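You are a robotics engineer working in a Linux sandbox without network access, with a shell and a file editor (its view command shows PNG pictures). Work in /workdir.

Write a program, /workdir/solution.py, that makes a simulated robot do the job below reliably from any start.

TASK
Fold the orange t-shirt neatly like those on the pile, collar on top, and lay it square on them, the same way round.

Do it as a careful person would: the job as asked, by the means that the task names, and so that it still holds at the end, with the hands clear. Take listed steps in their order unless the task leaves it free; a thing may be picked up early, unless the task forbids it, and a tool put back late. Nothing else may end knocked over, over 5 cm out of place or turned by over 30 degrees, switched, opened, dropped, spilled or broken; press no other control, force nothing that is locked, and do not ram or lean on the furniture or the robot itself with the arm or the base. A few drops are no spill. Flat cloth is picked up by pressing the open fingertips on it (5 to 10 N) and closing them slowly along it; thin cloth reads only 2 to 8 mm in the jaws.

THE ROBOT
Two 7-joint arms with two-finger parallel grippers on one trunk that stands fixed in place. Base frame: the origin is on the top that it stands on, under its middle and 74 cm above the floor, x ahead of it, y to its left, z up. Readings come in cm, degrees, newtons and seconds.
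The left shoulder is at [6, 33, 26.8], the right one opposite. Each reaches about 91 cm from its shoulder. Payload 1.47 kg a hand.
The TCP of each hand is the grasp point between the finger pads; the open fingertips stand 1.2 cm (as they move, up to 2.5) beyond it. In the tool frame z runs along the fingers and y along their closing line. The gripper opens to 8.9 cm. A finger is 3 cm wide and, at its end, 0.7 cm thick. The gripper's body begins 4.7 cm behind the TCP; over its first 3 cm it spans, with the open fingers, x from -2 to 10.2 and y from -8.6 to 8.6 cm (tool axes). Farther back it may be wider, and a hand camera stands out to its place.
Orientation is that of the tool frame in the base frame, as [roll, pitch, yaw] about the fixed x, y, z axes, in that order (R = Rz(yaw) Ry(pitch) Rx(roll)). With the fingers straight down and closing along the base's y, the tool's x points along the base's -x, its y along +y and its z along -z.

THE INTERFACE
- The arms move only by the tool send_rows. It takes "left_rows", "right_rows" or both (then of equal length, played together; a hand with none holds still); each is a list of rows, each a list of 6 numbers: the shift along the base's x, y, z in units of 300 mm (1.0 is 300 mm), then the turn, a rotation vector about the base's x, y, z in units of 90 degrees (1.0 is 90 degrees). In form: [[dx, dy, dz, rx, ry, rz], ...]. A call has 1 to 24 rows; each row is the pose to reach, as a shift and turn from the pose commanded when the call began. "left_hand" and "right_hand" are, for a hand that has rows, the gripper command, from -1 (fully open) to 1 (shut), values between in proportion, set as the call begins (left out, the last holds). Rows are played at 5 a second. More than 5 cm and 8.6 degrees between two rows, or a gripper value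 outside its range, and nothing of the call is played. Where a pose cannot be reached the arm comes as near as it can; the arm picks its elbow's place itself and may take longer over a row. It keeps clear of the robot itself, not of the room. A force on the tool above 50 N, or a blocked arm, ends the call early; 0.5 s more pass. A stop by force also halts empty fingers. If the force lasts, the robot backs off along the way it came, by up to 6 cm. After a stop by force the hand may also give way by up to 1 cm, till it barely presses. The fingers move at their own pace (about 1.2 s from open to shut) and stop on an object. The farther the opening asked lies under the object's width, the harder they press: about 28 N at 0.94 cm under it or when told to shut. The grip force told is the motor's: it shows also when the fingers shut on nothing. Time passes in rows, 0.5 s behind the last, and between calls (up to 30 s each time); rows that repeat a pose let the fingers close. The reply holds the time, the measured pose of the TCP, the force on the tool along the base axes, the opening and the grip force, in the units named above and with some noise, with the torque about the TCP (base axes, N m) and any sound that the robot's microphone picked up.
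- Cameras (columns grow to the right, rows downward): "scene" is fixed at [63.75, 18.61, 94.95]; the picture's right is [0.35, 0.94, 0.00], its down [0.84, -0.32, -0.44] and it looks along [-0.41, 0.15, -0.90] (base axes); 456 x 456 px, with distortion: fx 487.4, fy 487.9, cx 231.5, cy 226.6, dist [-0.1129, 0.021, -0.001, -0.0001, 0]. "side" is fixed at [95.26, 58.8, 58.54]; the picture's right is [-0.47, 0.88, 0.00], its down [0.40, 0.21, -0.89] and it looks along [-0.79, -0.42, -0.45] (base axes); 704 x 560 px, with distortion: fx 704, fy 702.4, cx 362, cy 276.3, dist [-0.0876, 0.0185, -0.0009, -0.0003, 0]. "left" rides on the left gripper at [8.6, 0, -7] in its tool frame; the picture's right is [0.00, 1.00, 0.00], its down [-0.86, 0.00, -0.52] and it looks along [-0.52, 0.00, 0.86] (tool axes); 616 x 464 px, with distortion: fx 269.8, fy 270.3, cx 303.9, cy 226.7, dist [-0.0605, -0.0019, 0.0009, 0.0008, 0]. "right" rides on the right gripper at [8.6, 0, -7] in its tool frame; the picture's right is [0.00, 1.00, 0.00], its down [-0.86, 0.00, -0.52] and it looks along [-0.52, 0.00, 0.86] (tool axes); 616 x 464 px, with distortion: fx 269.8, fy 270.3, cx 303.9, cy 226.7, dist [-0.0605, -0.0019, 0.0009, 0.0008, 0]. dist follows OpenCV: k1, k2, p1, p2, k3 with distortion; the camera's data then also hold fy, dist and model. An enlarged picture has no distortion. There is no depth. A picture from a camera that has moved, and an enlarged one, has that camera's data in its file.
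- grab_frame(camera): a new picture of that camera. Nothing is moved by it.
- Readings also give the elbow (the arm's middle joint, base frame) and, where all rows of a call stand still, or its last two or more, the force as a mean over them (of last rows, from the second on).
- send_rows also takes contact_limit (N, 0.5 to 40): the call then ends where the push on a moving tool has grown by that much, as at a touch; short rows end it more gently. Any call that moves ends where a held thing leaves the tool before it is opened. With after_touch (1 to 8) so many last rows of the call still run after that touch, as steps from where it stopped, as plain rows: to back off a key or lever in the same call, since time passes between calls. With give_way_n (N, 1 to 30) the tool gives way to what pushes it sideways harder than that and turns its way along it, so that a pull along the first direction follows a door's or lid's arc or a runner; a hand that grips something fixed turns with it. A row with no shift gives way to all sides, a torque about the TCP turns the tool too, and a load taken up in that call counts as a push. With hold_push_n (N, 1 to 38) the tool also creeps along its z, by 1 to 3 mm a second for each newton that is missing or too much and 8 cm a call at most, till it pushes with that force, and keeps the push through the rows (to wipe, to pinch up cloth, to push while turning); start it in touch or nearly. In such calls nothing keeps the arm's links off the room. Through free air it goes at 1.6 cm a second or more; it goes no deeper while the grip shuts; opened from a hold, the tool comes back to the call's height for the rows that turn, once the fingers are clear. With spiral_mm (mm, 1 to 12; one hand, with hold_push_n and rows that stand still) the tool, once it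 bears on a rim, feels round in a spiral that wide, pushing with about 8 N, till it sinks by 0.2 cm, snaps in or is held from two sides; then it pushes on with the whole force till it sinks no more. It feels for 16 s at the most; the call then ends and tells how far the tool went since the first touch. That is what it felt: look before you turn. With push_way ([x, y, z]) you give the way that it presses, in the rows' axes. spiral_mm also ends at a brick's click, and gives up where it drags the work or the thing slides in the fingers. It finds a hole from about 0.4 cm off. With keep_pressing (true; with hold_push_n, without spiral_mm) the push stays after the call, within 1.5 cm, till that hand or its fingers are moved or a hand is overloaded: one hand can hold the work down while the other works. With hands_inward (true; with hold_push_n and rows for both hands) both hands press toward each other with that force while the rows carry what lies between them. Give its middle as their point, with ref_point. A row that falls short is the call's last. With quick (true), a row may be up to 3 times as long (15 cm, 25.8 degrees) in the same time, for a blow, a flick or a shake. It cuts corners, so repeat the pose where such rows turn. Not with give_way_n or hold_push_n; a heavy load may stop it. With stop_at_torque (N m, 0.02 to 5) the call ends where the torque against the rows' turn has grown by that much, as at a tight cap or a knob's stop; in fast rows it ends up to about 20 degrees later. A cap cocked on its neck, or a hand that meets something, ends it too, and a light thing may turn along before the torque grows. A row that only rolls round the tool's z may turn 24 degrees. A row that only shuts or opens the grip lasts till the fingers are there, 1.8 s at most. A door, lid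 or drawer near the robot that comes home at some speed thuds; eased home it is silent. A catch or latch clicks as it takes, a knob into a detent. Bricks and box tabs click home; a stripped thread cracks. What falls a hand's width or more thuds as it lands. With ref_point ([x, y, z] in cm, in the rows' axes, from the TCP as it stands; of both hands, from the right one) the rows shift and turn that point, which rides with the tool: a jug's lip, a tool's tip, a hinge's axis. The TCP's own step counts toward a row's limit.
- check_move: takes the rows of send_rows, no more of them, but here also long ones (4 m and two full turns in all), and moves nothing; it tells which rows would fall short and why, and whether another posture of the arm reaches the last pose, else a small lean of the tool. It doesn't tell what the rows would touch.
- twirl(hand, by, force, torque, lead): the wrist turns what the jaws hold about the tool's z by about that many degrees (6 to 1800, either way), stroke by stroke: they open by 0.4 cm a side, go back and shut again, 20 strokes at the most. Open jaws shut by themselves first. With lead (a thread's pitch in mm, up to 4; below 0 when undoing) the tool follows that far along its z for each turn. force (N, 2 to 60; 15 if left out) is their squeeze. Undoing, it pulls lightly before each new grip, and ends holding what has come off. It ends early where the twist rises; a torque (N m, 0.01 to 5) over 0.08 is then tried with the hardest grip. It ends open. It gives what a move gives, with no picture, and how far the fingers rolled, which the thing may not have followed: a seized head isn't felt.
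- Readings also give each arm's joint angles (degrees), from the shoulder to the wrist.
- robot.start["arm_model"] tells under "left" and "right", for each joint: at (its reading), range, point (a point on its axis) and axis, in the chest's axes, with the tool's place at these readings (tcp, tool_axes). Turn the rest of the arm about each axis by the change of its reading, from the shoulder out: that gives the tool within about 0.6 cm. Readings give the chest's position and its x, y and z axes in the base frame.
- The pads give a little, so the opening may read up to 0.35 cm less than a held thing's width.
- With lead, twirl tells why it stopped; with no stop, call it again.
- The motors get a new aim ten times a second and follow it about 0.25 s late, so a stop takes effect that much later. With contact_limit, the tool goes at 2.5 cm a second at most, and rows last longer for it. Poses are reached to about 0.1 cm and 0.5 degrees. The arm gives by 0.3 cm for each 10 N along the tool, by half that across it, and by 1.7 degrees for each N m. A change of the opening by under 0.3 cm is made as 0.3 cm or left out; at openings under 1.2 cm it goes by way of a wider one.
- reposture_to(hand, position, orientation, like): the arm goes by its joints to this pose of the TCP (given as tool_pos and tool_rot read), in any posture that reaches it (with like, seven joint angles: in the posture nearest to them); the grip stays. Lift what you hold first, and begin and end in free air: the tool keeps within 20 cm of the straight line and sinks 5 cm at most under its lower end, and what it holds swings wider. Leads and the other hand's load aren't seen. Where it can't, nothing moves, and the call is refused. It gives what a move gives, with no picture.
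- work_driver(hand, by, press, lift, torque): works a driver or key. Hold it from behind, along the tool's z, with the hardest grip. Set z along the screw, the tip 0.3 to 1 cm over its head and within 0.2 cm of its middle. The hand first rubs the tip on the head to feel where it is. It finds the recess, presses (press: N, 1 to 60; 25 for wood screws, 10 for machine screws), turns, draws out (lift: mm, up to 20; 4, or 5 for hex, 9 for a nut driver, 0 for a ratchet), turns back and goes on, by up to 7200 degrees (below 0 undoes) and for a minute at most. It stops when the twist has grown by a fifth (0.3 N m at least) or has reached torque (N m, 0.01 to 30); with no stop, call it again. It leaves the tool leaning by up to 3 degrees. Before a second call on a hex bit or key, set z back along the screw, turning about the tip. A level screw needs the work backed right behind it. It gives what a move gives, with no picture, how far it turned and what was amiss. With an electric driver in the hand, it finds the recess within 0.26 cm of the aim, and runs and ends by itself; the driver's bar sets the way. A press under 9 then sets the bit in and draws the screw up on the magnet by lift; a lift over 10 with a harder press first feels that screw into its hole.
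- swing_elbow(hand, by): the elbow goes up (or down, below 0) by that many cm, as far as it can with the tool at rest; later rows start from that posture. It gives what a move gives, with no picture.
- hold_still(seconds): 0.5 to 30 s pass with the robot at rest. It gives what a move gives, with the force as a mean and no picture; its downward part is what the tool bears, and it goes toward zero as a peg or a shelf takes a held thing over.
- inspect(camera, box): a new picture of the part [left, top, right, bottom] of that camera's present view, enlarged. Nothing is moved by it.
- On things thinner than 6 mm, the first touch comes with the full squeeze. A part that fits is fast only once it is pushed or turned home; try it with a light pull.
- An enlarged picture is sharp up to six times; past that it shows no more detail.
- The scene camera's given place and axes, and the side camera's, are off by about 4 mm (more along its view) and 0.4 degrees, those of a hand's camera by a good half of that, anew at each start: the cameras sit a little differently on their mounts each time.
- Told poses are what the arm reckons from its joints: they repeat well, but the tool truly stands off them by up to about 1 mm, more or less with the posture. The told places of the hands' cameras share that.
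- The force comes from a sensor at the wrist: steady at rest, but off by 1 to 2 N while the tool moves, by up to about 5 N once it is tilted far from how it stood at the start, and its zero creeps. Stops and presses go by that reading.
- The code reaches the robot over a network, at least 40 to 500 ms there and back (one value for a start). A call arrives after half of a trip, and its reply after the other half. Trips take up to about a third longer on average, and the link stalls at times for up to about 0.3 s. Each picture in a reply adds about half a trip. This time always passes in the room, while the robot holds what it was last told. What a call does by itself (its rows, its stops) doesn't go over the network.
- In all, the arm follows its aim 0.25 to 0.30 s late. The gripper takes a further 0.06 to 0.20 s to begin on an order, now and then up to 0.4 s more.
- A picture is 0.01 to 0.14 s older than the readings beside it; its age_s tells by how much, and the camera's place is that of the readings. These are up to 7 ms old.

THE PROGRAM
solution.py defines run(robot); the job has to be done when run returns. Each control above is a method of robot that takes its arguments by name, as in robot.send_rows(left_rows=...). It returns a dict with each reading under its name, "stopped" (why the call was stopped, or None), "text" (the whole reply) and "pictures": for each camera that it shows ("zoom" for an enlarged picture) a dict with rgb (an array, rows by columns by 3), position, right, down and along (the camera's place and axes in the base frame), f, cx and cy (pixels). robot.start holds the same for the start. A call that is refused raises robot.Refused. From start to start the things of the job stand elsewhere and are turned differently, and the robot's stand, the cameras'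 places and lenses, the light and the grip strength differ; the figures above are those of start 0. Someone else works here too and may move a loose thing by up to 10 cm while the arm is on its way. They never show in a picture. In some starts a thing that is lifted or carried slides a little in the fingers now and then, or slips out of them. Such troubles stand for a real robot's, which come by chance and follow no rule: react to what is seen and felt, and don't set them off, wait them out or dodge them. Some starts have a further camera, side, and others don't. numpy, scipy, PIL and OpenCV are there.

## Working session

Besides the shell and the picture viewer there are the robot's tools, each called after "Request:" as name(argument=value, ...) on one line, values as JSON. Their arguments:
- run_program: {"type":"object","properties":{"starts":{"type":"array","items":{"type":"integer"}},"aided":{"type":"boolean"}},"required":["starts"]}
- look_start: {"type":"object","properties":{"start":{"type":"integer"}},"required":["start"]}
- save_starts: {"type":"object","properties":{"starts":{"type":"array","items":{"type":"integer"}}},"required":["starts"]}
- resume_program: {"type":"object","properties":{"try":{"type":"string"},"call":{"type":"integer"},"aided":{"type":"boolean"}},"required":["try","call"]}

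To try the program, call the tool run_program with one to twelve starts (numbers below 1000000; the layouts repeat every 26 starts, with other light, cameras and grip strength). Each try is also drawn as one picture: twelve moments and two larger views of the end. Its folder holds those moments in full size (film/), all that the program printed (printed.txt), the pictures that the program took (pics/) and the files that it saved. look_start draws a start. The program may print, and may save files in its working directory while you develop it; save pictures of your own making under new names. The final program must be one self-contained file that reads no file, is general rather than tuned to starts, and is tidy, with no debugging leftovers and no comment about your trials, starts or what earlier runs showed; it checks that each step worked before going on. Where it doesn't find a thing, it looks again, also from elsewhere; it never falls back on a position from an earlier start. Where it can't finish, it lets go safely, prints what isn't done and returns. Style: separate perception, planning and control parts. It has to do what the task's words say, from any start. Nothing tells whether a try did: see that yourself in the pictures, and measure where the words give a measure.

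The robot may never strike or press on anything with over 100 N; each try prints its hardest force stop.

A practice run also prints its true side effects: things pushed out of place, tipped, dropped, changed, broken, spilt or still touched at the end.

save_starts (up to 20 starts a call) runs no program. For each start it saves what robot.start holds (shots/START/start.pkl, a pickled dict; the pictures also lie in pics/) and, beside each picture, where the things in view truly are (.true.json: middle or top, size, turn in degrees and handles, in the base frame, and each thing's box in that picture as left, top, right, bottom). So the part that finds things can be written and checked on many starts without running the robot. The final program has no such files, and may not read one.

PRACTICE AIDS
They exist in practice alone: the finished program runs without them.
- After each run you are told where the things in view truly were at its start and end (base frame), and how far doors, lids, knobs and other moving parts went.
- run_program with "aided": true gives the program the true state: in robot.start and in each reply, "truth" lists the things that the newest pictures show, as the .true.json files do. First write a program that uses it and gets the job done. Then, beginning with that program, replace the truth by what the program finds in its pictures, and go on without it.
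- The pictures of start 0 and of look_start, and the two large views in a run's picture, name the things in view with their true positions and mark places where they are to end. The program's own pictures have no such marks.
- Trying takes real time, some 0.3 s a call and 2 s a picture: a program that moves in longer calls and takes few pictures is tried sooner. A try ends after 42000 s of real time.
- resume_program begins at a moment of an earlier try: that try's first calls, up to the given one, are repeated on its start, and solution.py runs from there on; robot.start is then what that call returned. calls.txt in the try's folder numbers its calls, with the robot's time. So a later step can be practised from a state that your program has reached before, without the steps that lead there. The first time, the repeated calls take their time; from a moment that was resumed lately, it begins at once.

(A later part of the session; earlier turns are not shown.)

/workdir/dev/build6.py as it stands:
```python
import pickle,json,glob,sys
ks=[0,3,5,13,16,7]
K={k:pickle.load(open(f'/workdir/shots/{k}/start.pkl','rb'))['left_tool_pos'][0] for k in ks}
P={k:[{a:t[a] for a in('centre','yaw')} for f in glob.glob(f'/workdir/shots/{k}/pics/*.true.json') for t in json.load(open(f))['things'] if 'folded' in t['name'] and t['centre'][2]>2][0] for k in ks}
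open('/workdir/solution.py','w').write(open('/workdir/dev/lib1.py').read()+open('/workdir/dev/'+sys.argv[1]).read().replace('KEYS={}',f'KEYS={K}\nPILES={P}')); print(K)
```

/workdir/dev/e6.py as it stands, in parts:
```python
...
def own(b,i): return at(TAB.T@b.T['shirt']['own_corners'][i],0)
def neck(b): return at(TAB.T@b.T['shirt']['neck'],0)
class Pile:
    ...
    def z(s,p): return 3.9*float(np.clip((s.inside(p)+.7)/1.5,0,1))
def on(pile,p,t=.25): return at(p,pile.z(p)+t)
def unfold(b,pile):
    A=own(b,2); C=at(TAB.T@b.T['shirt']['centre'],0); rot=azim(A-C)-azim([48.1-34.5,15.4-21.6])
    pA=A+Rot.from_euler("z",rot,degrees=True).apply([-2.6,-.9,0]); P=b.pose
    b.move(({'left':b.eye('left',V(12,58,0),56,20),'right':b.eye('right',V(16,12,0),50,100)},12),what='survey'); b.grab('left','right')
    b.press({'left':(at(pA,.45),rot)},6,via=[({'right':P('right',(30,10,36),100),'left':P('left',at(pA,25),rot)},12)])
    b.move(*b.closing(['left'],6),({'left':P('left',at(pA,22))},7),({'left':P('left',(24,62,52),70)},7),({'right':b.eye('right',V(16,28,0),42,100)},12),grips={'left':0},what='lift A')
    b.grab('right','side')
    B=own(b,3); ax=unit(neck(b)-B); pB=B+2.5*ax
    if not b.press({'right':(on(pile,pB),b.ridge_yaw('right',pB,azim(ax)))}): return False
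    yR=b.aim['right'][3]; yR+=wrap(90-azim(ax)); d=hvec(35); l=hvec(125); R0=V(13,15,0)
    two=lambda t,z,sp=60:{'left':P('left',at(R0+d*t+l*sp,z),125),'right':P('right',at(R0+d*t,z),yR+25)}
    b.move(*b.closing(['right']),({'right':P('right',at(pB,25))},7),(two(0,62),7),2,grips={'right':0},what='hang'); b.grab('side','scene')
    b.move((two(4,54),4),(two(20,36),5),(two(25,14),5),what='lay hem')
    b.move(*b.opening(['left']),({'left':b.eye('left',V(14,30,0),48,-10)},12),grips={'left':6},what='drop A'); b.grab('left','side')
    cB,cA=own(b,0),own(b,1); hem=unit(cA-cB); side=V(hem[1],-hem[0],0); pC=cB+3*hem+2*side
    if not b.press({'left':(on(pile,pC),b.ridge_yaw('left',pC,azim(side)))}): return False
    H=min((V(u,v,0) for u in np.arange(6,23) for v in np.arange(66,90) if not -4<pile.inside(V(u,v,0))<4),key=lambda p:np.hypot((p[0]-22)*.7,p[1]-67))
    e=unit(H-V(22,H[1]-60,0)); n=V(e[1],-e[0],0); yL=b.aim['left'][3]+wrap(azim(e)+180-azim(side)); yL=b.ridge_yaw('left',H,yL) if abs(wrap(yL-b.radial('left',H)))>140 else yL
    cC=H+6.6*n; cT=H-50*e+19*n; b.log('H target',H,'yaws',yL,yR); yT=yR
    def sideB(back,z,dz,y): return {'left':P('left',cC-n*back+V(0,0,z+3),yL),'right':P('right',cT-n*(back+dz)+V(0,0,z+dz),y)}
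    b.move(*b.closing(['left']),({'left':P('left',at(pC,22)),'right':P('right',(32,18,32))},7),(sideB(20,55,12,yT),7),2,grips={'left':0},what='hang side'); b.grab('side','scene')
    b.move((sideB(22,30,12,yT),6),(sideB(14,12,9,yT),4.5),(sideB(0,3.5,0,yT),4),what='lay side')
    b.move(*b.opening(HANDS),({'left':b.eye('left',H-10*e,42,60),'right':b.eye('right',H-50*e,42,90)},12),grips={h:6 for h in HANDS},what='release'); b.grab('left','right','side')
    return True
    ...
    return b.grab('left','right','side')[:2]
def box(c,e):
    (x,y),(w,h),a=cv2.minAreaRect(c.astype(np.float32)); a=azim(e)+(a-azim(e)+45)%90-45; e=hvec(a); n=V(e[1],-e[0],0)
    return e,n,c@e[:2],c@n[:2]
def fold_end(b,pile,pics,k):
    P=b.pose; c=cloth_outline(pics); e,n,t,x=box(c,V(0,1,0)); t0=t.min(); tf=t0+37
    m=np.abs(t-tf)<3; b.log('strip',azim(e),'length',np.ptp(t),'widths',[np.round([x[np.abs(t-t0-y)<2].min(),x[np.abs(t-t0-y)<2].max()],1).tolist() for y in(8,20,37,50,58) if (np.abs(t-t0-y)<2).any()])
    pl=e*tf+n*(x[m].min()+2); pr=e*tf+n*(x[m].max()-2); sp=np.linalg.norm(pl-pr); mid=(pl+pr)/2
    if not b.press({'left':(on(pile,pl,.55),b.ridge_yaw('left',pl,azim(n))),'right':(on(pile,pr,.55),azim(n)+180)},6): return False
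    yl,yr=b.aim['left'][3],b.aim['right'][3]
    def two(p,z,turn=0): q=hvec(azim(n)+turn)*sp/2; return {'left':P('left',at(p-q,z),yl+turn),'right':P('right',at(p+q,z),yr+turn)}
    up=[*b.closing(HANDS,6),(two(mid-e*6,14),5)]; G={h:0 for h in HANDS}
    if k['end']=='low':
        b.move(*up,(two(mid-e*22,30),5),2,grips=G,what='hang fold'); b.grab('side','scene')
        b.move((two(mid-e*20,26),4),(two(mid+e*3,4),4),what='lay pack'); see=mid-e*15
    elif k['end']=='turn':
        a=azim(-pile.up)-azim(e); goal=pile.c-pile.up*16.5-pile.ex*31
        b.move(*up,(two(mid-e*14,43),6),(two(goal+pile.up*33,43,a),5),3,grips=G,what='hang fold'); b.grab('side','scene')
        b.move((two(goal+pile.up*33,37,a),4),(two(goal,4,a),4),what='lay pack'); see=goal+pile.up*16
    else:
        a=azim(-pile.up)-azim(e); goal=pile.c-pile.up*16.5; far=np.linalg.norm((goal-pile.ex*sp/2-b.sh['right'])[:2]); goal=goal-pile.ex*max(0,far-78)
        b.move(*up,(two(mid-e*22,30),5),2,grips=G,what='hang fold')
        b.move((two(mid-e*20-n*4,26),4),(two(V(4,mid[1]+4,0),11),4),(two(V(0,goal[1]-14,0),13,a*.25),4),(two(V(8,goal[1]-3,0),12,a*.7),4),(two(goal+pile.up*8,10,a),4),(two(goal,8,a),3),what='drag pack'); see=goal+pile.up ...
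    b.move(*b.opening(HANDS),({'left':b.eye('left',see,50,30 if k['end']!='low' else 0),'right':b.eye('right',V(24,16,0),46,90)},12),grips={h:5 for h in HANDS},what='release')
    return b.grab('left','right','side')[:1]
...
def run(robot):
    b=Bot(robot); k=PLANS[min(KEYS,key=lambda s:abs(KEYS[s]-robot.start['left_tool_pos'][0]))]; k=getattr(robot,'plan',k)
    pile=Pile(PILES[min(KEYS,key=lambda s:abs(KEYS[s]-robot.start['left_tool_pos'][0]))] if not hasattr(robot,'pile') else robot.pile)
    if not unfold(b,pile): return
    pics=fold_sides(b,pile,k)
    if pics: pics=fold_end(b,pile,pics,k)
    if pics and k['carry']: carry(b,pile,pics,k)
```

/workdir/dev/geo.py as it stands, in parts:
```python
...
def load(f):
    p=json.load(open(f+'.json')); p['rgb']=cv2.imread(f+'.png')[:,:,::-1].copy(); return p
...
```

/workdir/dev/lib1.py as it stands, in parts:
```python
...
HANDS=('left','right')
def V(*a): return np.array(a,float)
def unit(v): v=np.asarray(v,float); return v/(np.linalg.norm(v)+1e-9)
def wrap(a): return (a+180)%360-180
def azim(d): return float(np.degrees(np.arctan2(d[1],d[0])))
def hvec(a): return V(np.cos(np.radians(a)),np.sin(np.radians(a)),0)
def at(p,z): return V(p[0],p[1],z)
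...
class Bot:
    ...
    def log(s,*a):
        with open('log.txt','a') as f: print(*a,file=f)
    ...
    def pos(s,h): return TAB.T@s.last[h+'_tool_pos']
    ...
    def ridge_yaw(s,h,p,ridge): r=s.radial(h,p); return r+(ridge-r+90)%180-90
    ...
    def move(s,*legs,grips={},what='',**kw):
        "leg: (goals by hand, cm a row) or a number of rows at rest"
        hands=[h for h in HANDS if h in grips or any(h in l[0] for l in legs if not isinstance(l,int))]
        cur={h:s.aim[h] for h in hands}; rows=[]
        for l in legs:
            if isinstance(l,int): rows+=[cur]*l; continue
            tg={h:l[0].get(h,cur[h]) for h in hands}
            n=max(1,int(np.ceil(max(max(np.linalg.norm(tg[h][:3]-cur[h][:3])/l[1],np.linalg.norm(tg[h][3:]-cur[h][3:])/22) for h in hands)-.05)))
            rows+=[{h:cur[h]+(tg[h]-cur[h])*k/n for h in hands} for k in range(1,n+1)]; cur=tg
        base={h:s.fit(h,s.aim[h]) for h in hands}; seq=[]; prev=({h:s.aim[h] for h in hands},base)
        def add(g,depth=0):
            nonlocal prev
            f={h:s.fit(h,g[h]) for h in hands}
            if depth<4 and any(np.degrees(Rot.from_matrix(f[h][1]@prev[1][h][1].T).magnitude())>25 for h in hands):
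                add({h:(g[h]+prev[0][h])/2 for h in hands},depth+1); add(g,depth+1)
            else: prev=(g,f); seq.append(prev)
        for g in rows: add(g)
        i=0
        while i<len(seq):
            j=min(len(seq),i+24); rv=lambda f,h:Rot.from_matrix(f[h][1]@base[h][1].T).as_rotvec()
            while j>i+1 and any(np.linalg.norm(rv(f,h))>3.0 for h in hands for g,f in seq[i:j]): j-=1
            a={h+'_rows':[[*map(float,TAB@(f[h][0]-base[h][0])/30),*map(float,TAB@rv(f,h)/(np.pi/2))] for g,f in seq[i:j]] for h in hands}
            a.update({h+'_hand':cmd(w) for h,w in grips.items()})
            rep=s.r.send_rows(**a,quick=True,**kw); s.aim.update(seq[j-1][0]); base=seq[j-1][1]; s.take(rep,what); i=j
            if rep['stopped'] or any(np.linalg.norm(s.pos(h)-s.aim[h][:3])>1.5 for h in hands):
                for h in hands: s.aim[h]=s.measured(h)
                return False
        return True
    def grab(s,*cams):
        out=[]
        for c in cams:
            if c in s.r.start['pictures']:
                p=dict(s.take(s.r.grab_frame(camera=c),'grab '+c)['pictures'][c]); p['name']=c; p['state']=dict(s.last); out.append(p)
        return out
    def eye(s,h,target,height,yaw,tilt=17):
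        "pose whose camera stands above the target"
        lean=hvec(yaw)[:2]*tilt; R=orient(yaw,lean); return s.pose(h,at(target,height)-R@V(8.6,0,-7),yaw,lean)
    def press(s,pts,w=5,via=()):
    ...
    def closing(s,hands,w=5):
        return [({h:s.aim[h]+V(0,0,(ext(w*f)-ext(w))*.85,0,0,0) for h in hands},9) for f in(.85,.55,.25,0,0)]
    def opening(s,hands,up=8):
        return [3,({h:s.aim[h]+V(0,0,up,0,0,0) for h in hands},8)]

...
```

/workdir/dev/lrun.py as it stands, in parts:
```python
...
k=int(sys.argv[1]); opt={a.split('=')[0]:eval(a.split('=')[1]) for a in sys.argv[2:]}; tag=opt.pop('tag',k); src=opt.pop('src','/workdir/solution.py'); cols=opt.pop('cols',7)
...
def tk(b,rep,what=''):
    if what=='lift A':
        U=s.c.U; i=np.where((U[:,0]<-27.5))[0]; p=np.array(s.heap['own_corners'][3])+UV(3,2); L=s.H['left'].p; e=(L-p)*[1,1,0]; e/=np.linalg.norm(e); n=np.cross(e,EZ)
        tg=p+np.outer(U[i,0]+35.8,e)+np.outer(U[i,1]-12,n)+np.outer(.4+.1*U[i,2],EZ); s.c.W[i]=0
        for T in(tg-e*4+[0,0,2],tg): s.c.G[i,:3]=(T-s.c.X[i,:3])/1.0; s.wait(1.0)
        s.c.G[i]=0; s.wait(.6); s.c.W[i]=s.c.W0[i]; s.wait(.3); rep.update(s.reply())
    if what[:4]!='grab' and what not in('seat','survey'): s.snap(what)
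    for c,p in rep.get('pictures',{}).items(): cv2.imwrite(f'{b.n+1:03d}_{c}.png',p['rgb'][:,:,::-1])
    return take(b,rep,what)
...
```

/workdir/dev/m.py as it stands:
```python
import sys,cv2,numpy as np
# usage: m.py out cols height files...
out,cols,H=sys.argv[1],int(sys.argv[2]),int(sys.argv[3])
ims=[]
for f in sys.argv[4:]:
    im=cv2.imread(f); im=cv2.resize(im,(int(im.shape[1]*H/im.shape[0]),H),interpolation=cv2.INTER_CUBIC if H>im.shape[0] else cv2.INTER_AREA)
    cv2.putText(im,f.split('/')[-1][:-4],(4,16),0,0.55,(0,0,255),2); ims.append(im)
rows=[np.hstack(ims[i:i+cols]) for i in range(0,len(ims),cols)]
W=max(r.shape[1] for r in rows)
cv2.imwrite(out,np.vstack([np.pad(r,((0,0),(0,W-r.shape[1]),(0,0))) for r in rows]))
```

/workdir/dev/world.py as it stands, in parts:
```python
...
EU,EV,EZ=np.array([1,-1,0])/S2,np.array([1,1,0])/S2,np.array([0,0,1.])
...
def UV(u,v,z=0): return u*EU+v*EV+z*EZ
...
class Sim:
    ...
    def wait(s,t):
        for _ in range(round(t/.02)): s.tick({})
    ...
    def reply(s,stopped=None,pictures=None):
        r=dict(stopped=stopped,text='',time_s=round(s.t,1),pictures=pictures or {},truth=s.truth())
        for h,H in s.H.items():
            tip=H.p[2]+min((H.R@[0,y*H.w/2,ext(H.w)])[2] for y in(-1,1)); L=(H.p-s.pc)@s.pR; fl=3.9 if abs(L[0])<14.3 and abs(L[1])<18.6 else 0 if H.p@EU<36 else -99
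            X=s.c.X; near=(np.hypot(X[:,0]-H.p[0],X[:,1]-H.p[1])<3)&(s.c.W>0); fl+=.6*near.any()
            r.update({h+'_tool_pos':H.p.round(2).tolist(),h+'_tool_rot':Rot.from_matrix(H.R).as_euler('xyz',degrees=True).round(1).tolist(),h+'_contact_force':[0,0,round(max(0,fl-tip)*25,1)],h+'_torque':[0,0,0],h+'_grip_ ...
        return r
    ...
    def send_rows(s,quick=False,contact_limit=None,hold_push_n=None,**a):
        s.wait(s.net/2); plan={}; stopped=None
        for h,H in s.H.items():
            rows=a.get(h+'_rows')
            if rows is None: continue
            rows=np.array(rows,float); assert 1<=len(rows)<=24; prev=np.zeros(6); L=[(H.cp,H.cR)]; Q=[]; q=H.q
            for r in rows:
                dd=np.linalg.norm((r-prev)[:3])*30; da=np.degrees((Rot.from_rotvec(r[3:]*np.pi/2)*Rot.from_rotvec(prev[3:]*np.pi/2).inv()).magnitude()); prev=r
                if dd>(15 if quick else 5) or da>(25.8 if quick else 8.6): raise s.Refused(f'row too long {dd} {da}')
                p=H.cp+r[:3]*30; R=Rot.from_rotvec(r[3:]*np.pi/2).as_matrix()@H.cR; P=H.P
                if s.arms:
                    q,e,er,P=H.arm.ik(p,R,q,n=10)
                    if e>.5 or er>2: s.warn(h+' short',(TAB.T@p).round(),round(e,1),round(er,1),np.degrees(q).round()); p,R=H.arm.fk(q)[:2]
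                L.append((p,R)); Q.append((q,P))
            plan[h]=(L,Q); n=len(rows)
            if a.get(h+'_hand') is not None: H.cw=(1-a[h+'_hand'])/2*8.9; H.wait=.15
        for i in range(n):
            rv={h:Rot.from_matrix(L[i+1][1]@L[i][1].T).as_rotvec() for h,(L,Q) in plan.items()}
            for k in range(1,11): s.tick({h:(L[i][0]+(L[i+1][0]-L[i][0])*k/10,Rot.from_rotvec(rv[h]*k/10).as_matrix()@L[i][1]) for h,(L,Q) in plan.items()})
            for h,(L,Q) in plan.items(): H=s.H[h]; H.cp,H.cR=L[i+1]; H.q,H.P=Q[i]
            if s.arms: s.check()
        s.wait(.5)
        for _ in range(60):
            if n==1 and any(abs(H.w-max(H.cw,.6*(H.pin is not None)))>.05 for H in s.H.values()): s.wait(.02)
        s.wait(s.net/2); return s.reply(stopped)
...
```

View /workdir/out/l0.png

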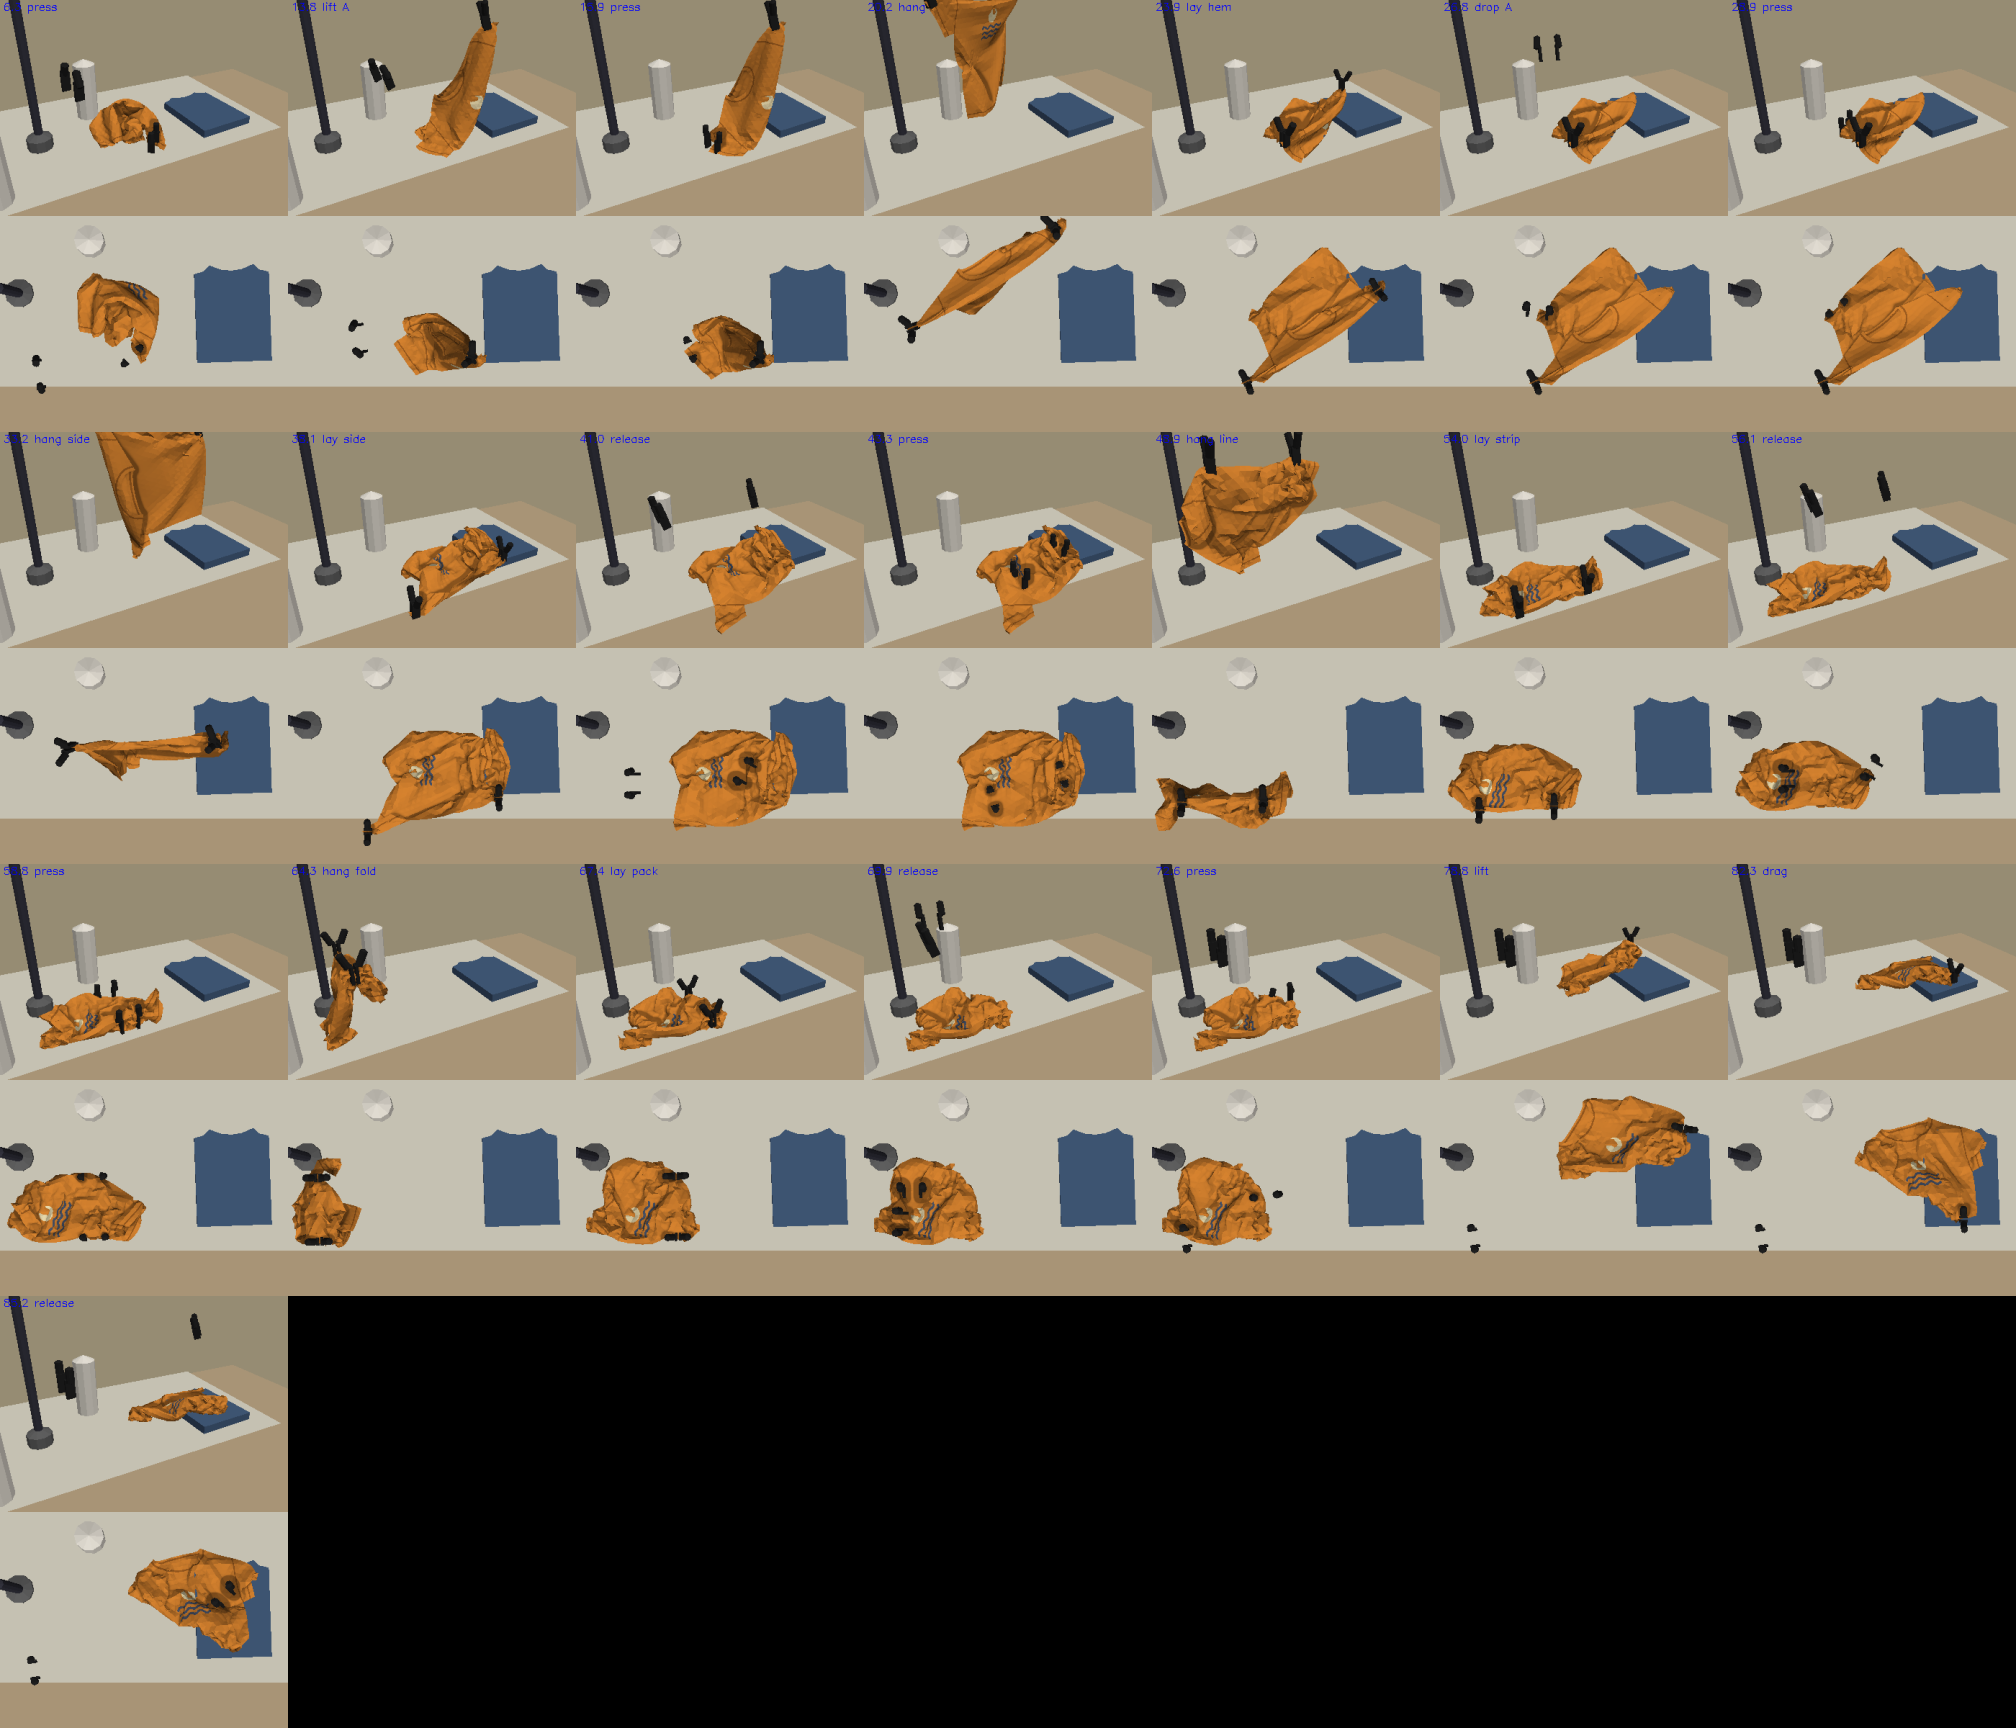

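```bash
cd /workdir; for k in 0 2 3 5 13 25; do ls runs/005_start$k/pics/*.png | xargs -n1 basename | tr '\n' ' '; echo; done; python3 dev/m.py out/a.png 3 464 $(for k in 25 5 13 3 0 2; do ls runs/005_start$k/pics/0[01]*_right.png | sed -n 2p; done)
```

```text
000_left.png 000_right.png 000_scene.png 000_side.png 004_left.png 012_right.png 013_scene.png 014_side.png 016_right.png 022_side.png 023_scene.png 024_right.png 025_left.png 027_side.png 028_scene.png 033_left.png 034_right.png 035_scene.png 036_side.png 037_zoom.png 038_zoom.png 
000_left.png 000_right.png 000_scene.png 000_side.png 005_left.png 012_right.png 013_scene.png 014_side.png 016_right.png 022_side.png 023_scene.png 024_right.png 025_left.png 027_side.png 028_scene.png 033_left.png 034_right.png 035_scene.png 036_side.png 037_zoom.png 038_zoom.png 
000_left.png 000_right.png 000_scene.png 000_side.png 003_left.png 011_right.png 012_scene.png 013_side.png 015_right.png 022_side.png 023_scene.png 024_right.png 025_left.png 027_side.png 030_side.png 031_scene.png 036_left.png 037_right.png 038_scene.png 039_side.png 040_zoom.png 041_zoom.png 
000_left.png 000_right.png 000_scene.png 000_side.png 003_left.png 010_right.png 011_scene.png 012_side.png 014_right.png 019_side.png 020_scene.png 021_right.png 022_left.png 024_side.png 025_scene.png 030_left.png 031_right.png 032_scene.png 033_side.png 034_zoom.png 035_zoom.png 
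000_left.png 000_right.png 000_scene.png 000_side.png 003_left.png 010_right.png 011_scene.png 012_side.png 014_right.png 019_side.png 020_scene.png 021_right.png 022_left.png 024_side.png 027_side.png 028_scene.png 033_left.png 034_right.png 035_scene.png 036_side.png 037_zoom.png 038_zoom.png 
000_left.png 000_right.png 000_scene.png 000_side.png 003_left.png 009_right.png 010_scene.png 011_side.png 013_right.png 018_side.png 019_scene.png 020_right.png 021_left.png 023_side.png 024_scene.png 029_left.png 030_right.png 031_scene.png 032_side.png 033_zoom.png 034_zoom.png 
```

View /workdir/out/a.png

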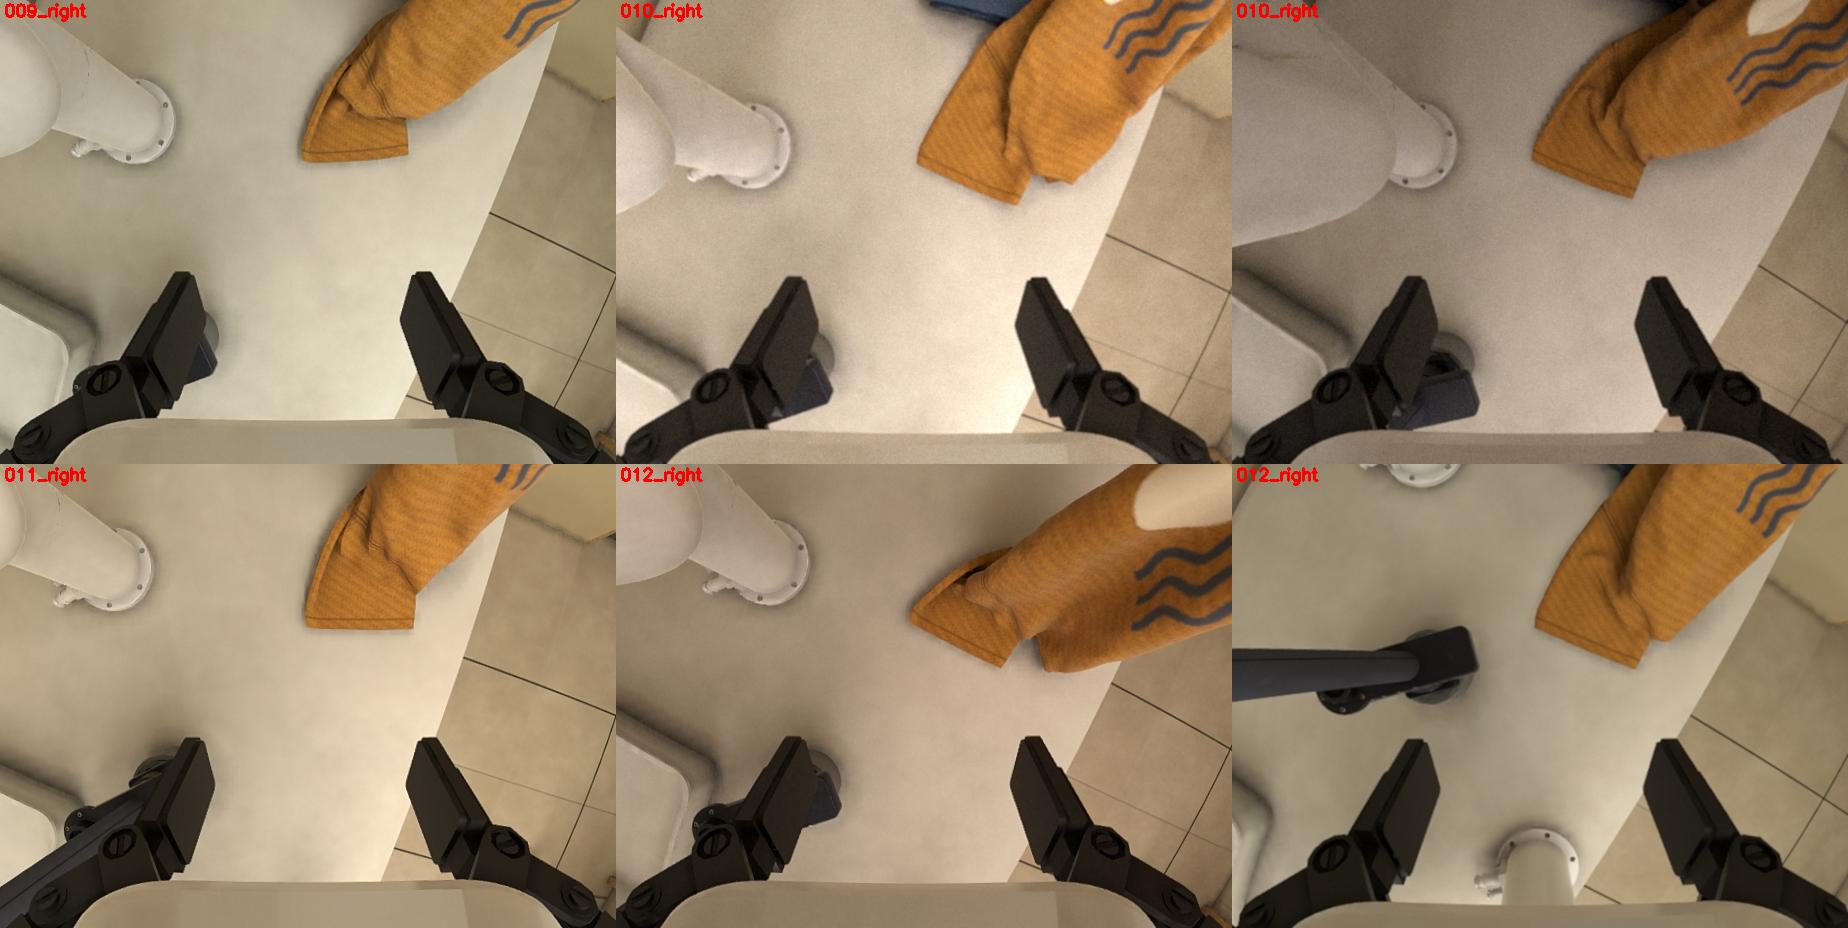

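```bash
cd /workdir; python3 -c "
import pickle
s=pickle.load(open('shots/0/start.pkl','rb')); print(s['arm_model']['left']['range'])"
python3 - <<'E'
s=open('dev/e6.py').read()
a=s.index("    yR=b.aim['right'][3]; yR+=wrap(90-azim(ax))"); c=s.index("def box(c,e):")
s=s[:a]+"""    yR=b.aim['right'][3]; yR+=wrap(90-azim(ax)); d=hvec(15); l=hvec(105); R0=V(32,21,0)
    two=lambda t,z,sp=60:{'left':P('left',at(R0+d*t+l*sp,z),105),'right':P('right',at(R0+d*t,z),yR+15,(min(0,t+12),0))}
    b.move(*b.closing(['right']),({'right':P('right',at(pB,25))},7),(two(0,60),7),2,grips={'right':0},what='hang'); b.grab('side','scene')
    b.move((two(-4,55),4),(two(-26,36),5),(two(-29,14),5),what='lay hem')
    b.move(*b.opening(['left']),({'left':b.eye('left',V(24,38,0),40,0)},12),grips={'left':6},what='drop A'); b.grab('left','side')
    cB,cA=own(b,0),own(b,1); hem=unit(cA-cB); e=V(hem[1],-hem[0],0); H=cB+(9.6+k['taper'])*hem-1.8*e
    if not b.press({'left':(on(pile,H),b.ridge_yaw('left',H,azim(e)))},k['w']): return False
    yL=b.aim['left'][3]+wrap(90-azim(e)); sp=53
    two=lambda u,z,dz=0:{'left':P('left',(u,15+sp,z+k['dz']+dz),yL),'right':P('right',(u,15,z),yR)}
    b.move(*b.closing(['left'],k['w']),({'left':P('left',at(H+V(-3,6,0),22)),'right':P('right',(8,13,30),yR)},7),(two(12,58),7),2,grips={'left':0},what='hang side'); b.grab('side','scene')
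    b.move((two(7,40),6),(two(10,26),4.5),(two(32,4,3),4),what='lay side')
    b.move(*b.opening(['right']),({'right':b.eye('right',V(17,22,0),38,100)},12),grips={'right':k['w']},what='drop B'); b.grab('right','side')
    return True
def fold_sides(b,pile,k):
    P=b.pose; B,N=own(b,3),neck(b); n=hvec(azim(B-N)-15.3); e=V(-n[1],n[0],0)
    S=B-n*21.5+e*(k['sy']-9.8); b.log('S',S,'tip-neck',np.linalg.norm(B-N),'to H',np.linalg.norm((S-b.pos('left'))[:2]))
    if not b.press({'right':(on(pile,S),b.ridge_yaw('right',S,azim(e)))},k['w']): return False
    sp=60.5-k['sy']-1.5; v=9; tp=k['taper']
    two=lambda u,z,t=0:{'left':P('left',(u-t*tp,v+sp,z+pile.z(V(15,v+sp,0))*.7),90),'right':P('right',(u,v,z),90,(min(0,u-26)*1.3,0))}
    b.move(*b.closing(['right'],k['w']),(two(22,22),6),(two(28,54),7),2,grips={'right':0},what='hang line')
    b.move(({'left':b.aim['left']+V(0,5,0,0,0,0)},1),what='stretch',contact_limit=3); sp=b.aim['left'][1]-v-.7; b.log('span',sp); b.grab('side','scene')
    b.move((two(26,48),4),(two(6.5,28.5),4),1,(two(20,15,.5),4),(two(32.5,3.2,1),3.5),what='lay strip')
    b.move(*b.opening(HANDS),({'left':b.eye('left',V(20,54,0),46,60),'right':b.eye('right',V(20,24,0),46,90)},12),grips={h:4.5 for h in HANDS},what='release')
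    return b.grab('left','right','side')[:2]
"""+s[c:]
s=s.replace("def unfold(b,pile):","def unfold(b,pile,k):").replace("if not unfold(b,pile):","if not unfold(b,pile,k):")
s=s.replace("b.ridge_yaw('left',pl,azim(n))),'right'","azim(n)+180),'right'")
s=s.replace("k=getattr(robot,'plan',k)","k={'dz':3,**k}")
open('dev/e6.py','w').write(s)
s=open('dev/lib1.py').read()
s=s.replace("rep=s.r.send_rows(**a,quick=True,**kw)","rep=s.r.send_rows(**a,**(kw or {'quick':True}))")
open('dev/lib1.py','w').write(s)
s=open('dev/world.py').read()
s=s.replace("            for h,(L,Q) in plan.items(): H=s.H[h]; H.cp,H.cR=L[i+1]; H.q,H.P=Q[i]\n","""            for h,(L,Q) in plan.items(): H=s.H[h]; H.cp,H.cR=L[i+1]; H.q,H.P=Q[i]
            if contact_limit and all(H.pin is not None for H in s.H.values()):
                A,B=s.H.values()
                if np.linalg.norm(A.cp-B.cp)>np.linalg.norm(s.c.U[A.pin,:2].mean(0)-s.c.U[B.pin,:2].mean(0))-.3: stopped='contact'; break
""")
open('dev/world.py','w').write(s)
# a tangle-free local start: shirt laid flat, then only loosely gathered
s=open('dev/lrun.py').read()
a=s.index("    if what=='lift A':"); c=s.index("    if what[:4]!='grab' and")
s=s[:a]+"""    if what=='lift A':
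        L=s.H['left']; p=np.array(s.heap['own_corners'][3])+UV(3,2); e=(L.p-p); e/=np.linalg.norm(e); n=np.cross(e*[1,1,0],EZ); n/=np.linalg.norm(n); U=s.c.U
        s.c.W[:]=s.c.W0; s.c.V[:]=0; s.c.since=1e9; Lh=np.linalg.norm((L.p-p)[:2]); eh=np.cross(EZ,n); t=(U[:,0]+35.8); hgt=np.clip(t-16,0,None)/53.3*(L.p[2]-1); run=np.where(t<16,t,16+(t-16)/53.3*(Lh-16))
        s.c.X[:,:3]=p*[1,1,0]+np.outer(run,eh)+np.outer(U[:,1]-12,n)+np.outer(hgt+.5,EZ)+np.outer(.14*U[:,2],np.array([0,0,1.]))-np.outer(.14*U[:,2]*(t>16),eh)
        L.pin=np.where(np.hypot(U[:,0]-33.3,U[:,1]-12.5)<2.2)[0]; L.L0=(s.c.X[L.pin,:3]-L.p)@L.R; L.w0=L.w+1e-3; L.tent=False; s.c.W[L.pin]=0; L.L0[:,1]*=5; s.wait(2.5); rep.update(s.reply())
"""+s[c:]
open('dev/lrun.py','w').write(s)
E
python3 dev/build6.py e6.py; (python3 dev/lrun.py 0 c=1.5 > /tmp/o0 2>&1 & python3 dev/lrun.py 3 c=1.5 > /tmp/o3 2>&1; wait); cat /tmp/o0 /tmp/o3
```

```text
[[-175.0, 175.0], [-116.0, 118.0], [-175.0, 175.0], [-3.0, 181.0], [-175.0, 175.0], [-95.0, 178.0], [-175.0, 175.0]]
{0: 37.73, 3: 36.28, 5: 42.75, 13: 39.66, 16: 38.04, 7: 34.02}
  ! t=39.3 right post 0.3 2
  ! t=54.6 arms 1.7 [5 6]
  ! t=60.9 arms -0.5 [6 6]
  ! t=66.9 arms -0.5 [6 6]
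  ! t=79.6 left wall -0.3
  ! t=81.0 left wall -4.9
0 t 89 {'x': (np.float64(-0.3), np.float64(-3.5)), 'y': (np.float64(0.8), np.float64(3.0)), 'size': (23.3, 39.2), 'ang': 6.3, 'fill': np.float64(0.871), 'neck': [-5.9, 18.8, 4.2], 'top': 14.0}
  ! t=60.3 arms 1.7 [5 6]
  ! t=64.3 arms 1.6 [2 5]
3 t 82 {'x': (np.float64(-10.5), np.float64(-4.3)), 'y': (np.float64(1.4), np.float64(-5.6)), 'size': (29.9, 34.9), 'ang': -2.0, 'fill': np.float64(0.746), 'neck': [-15.7, 10.8, 5.0], 'top': 18.1}
```

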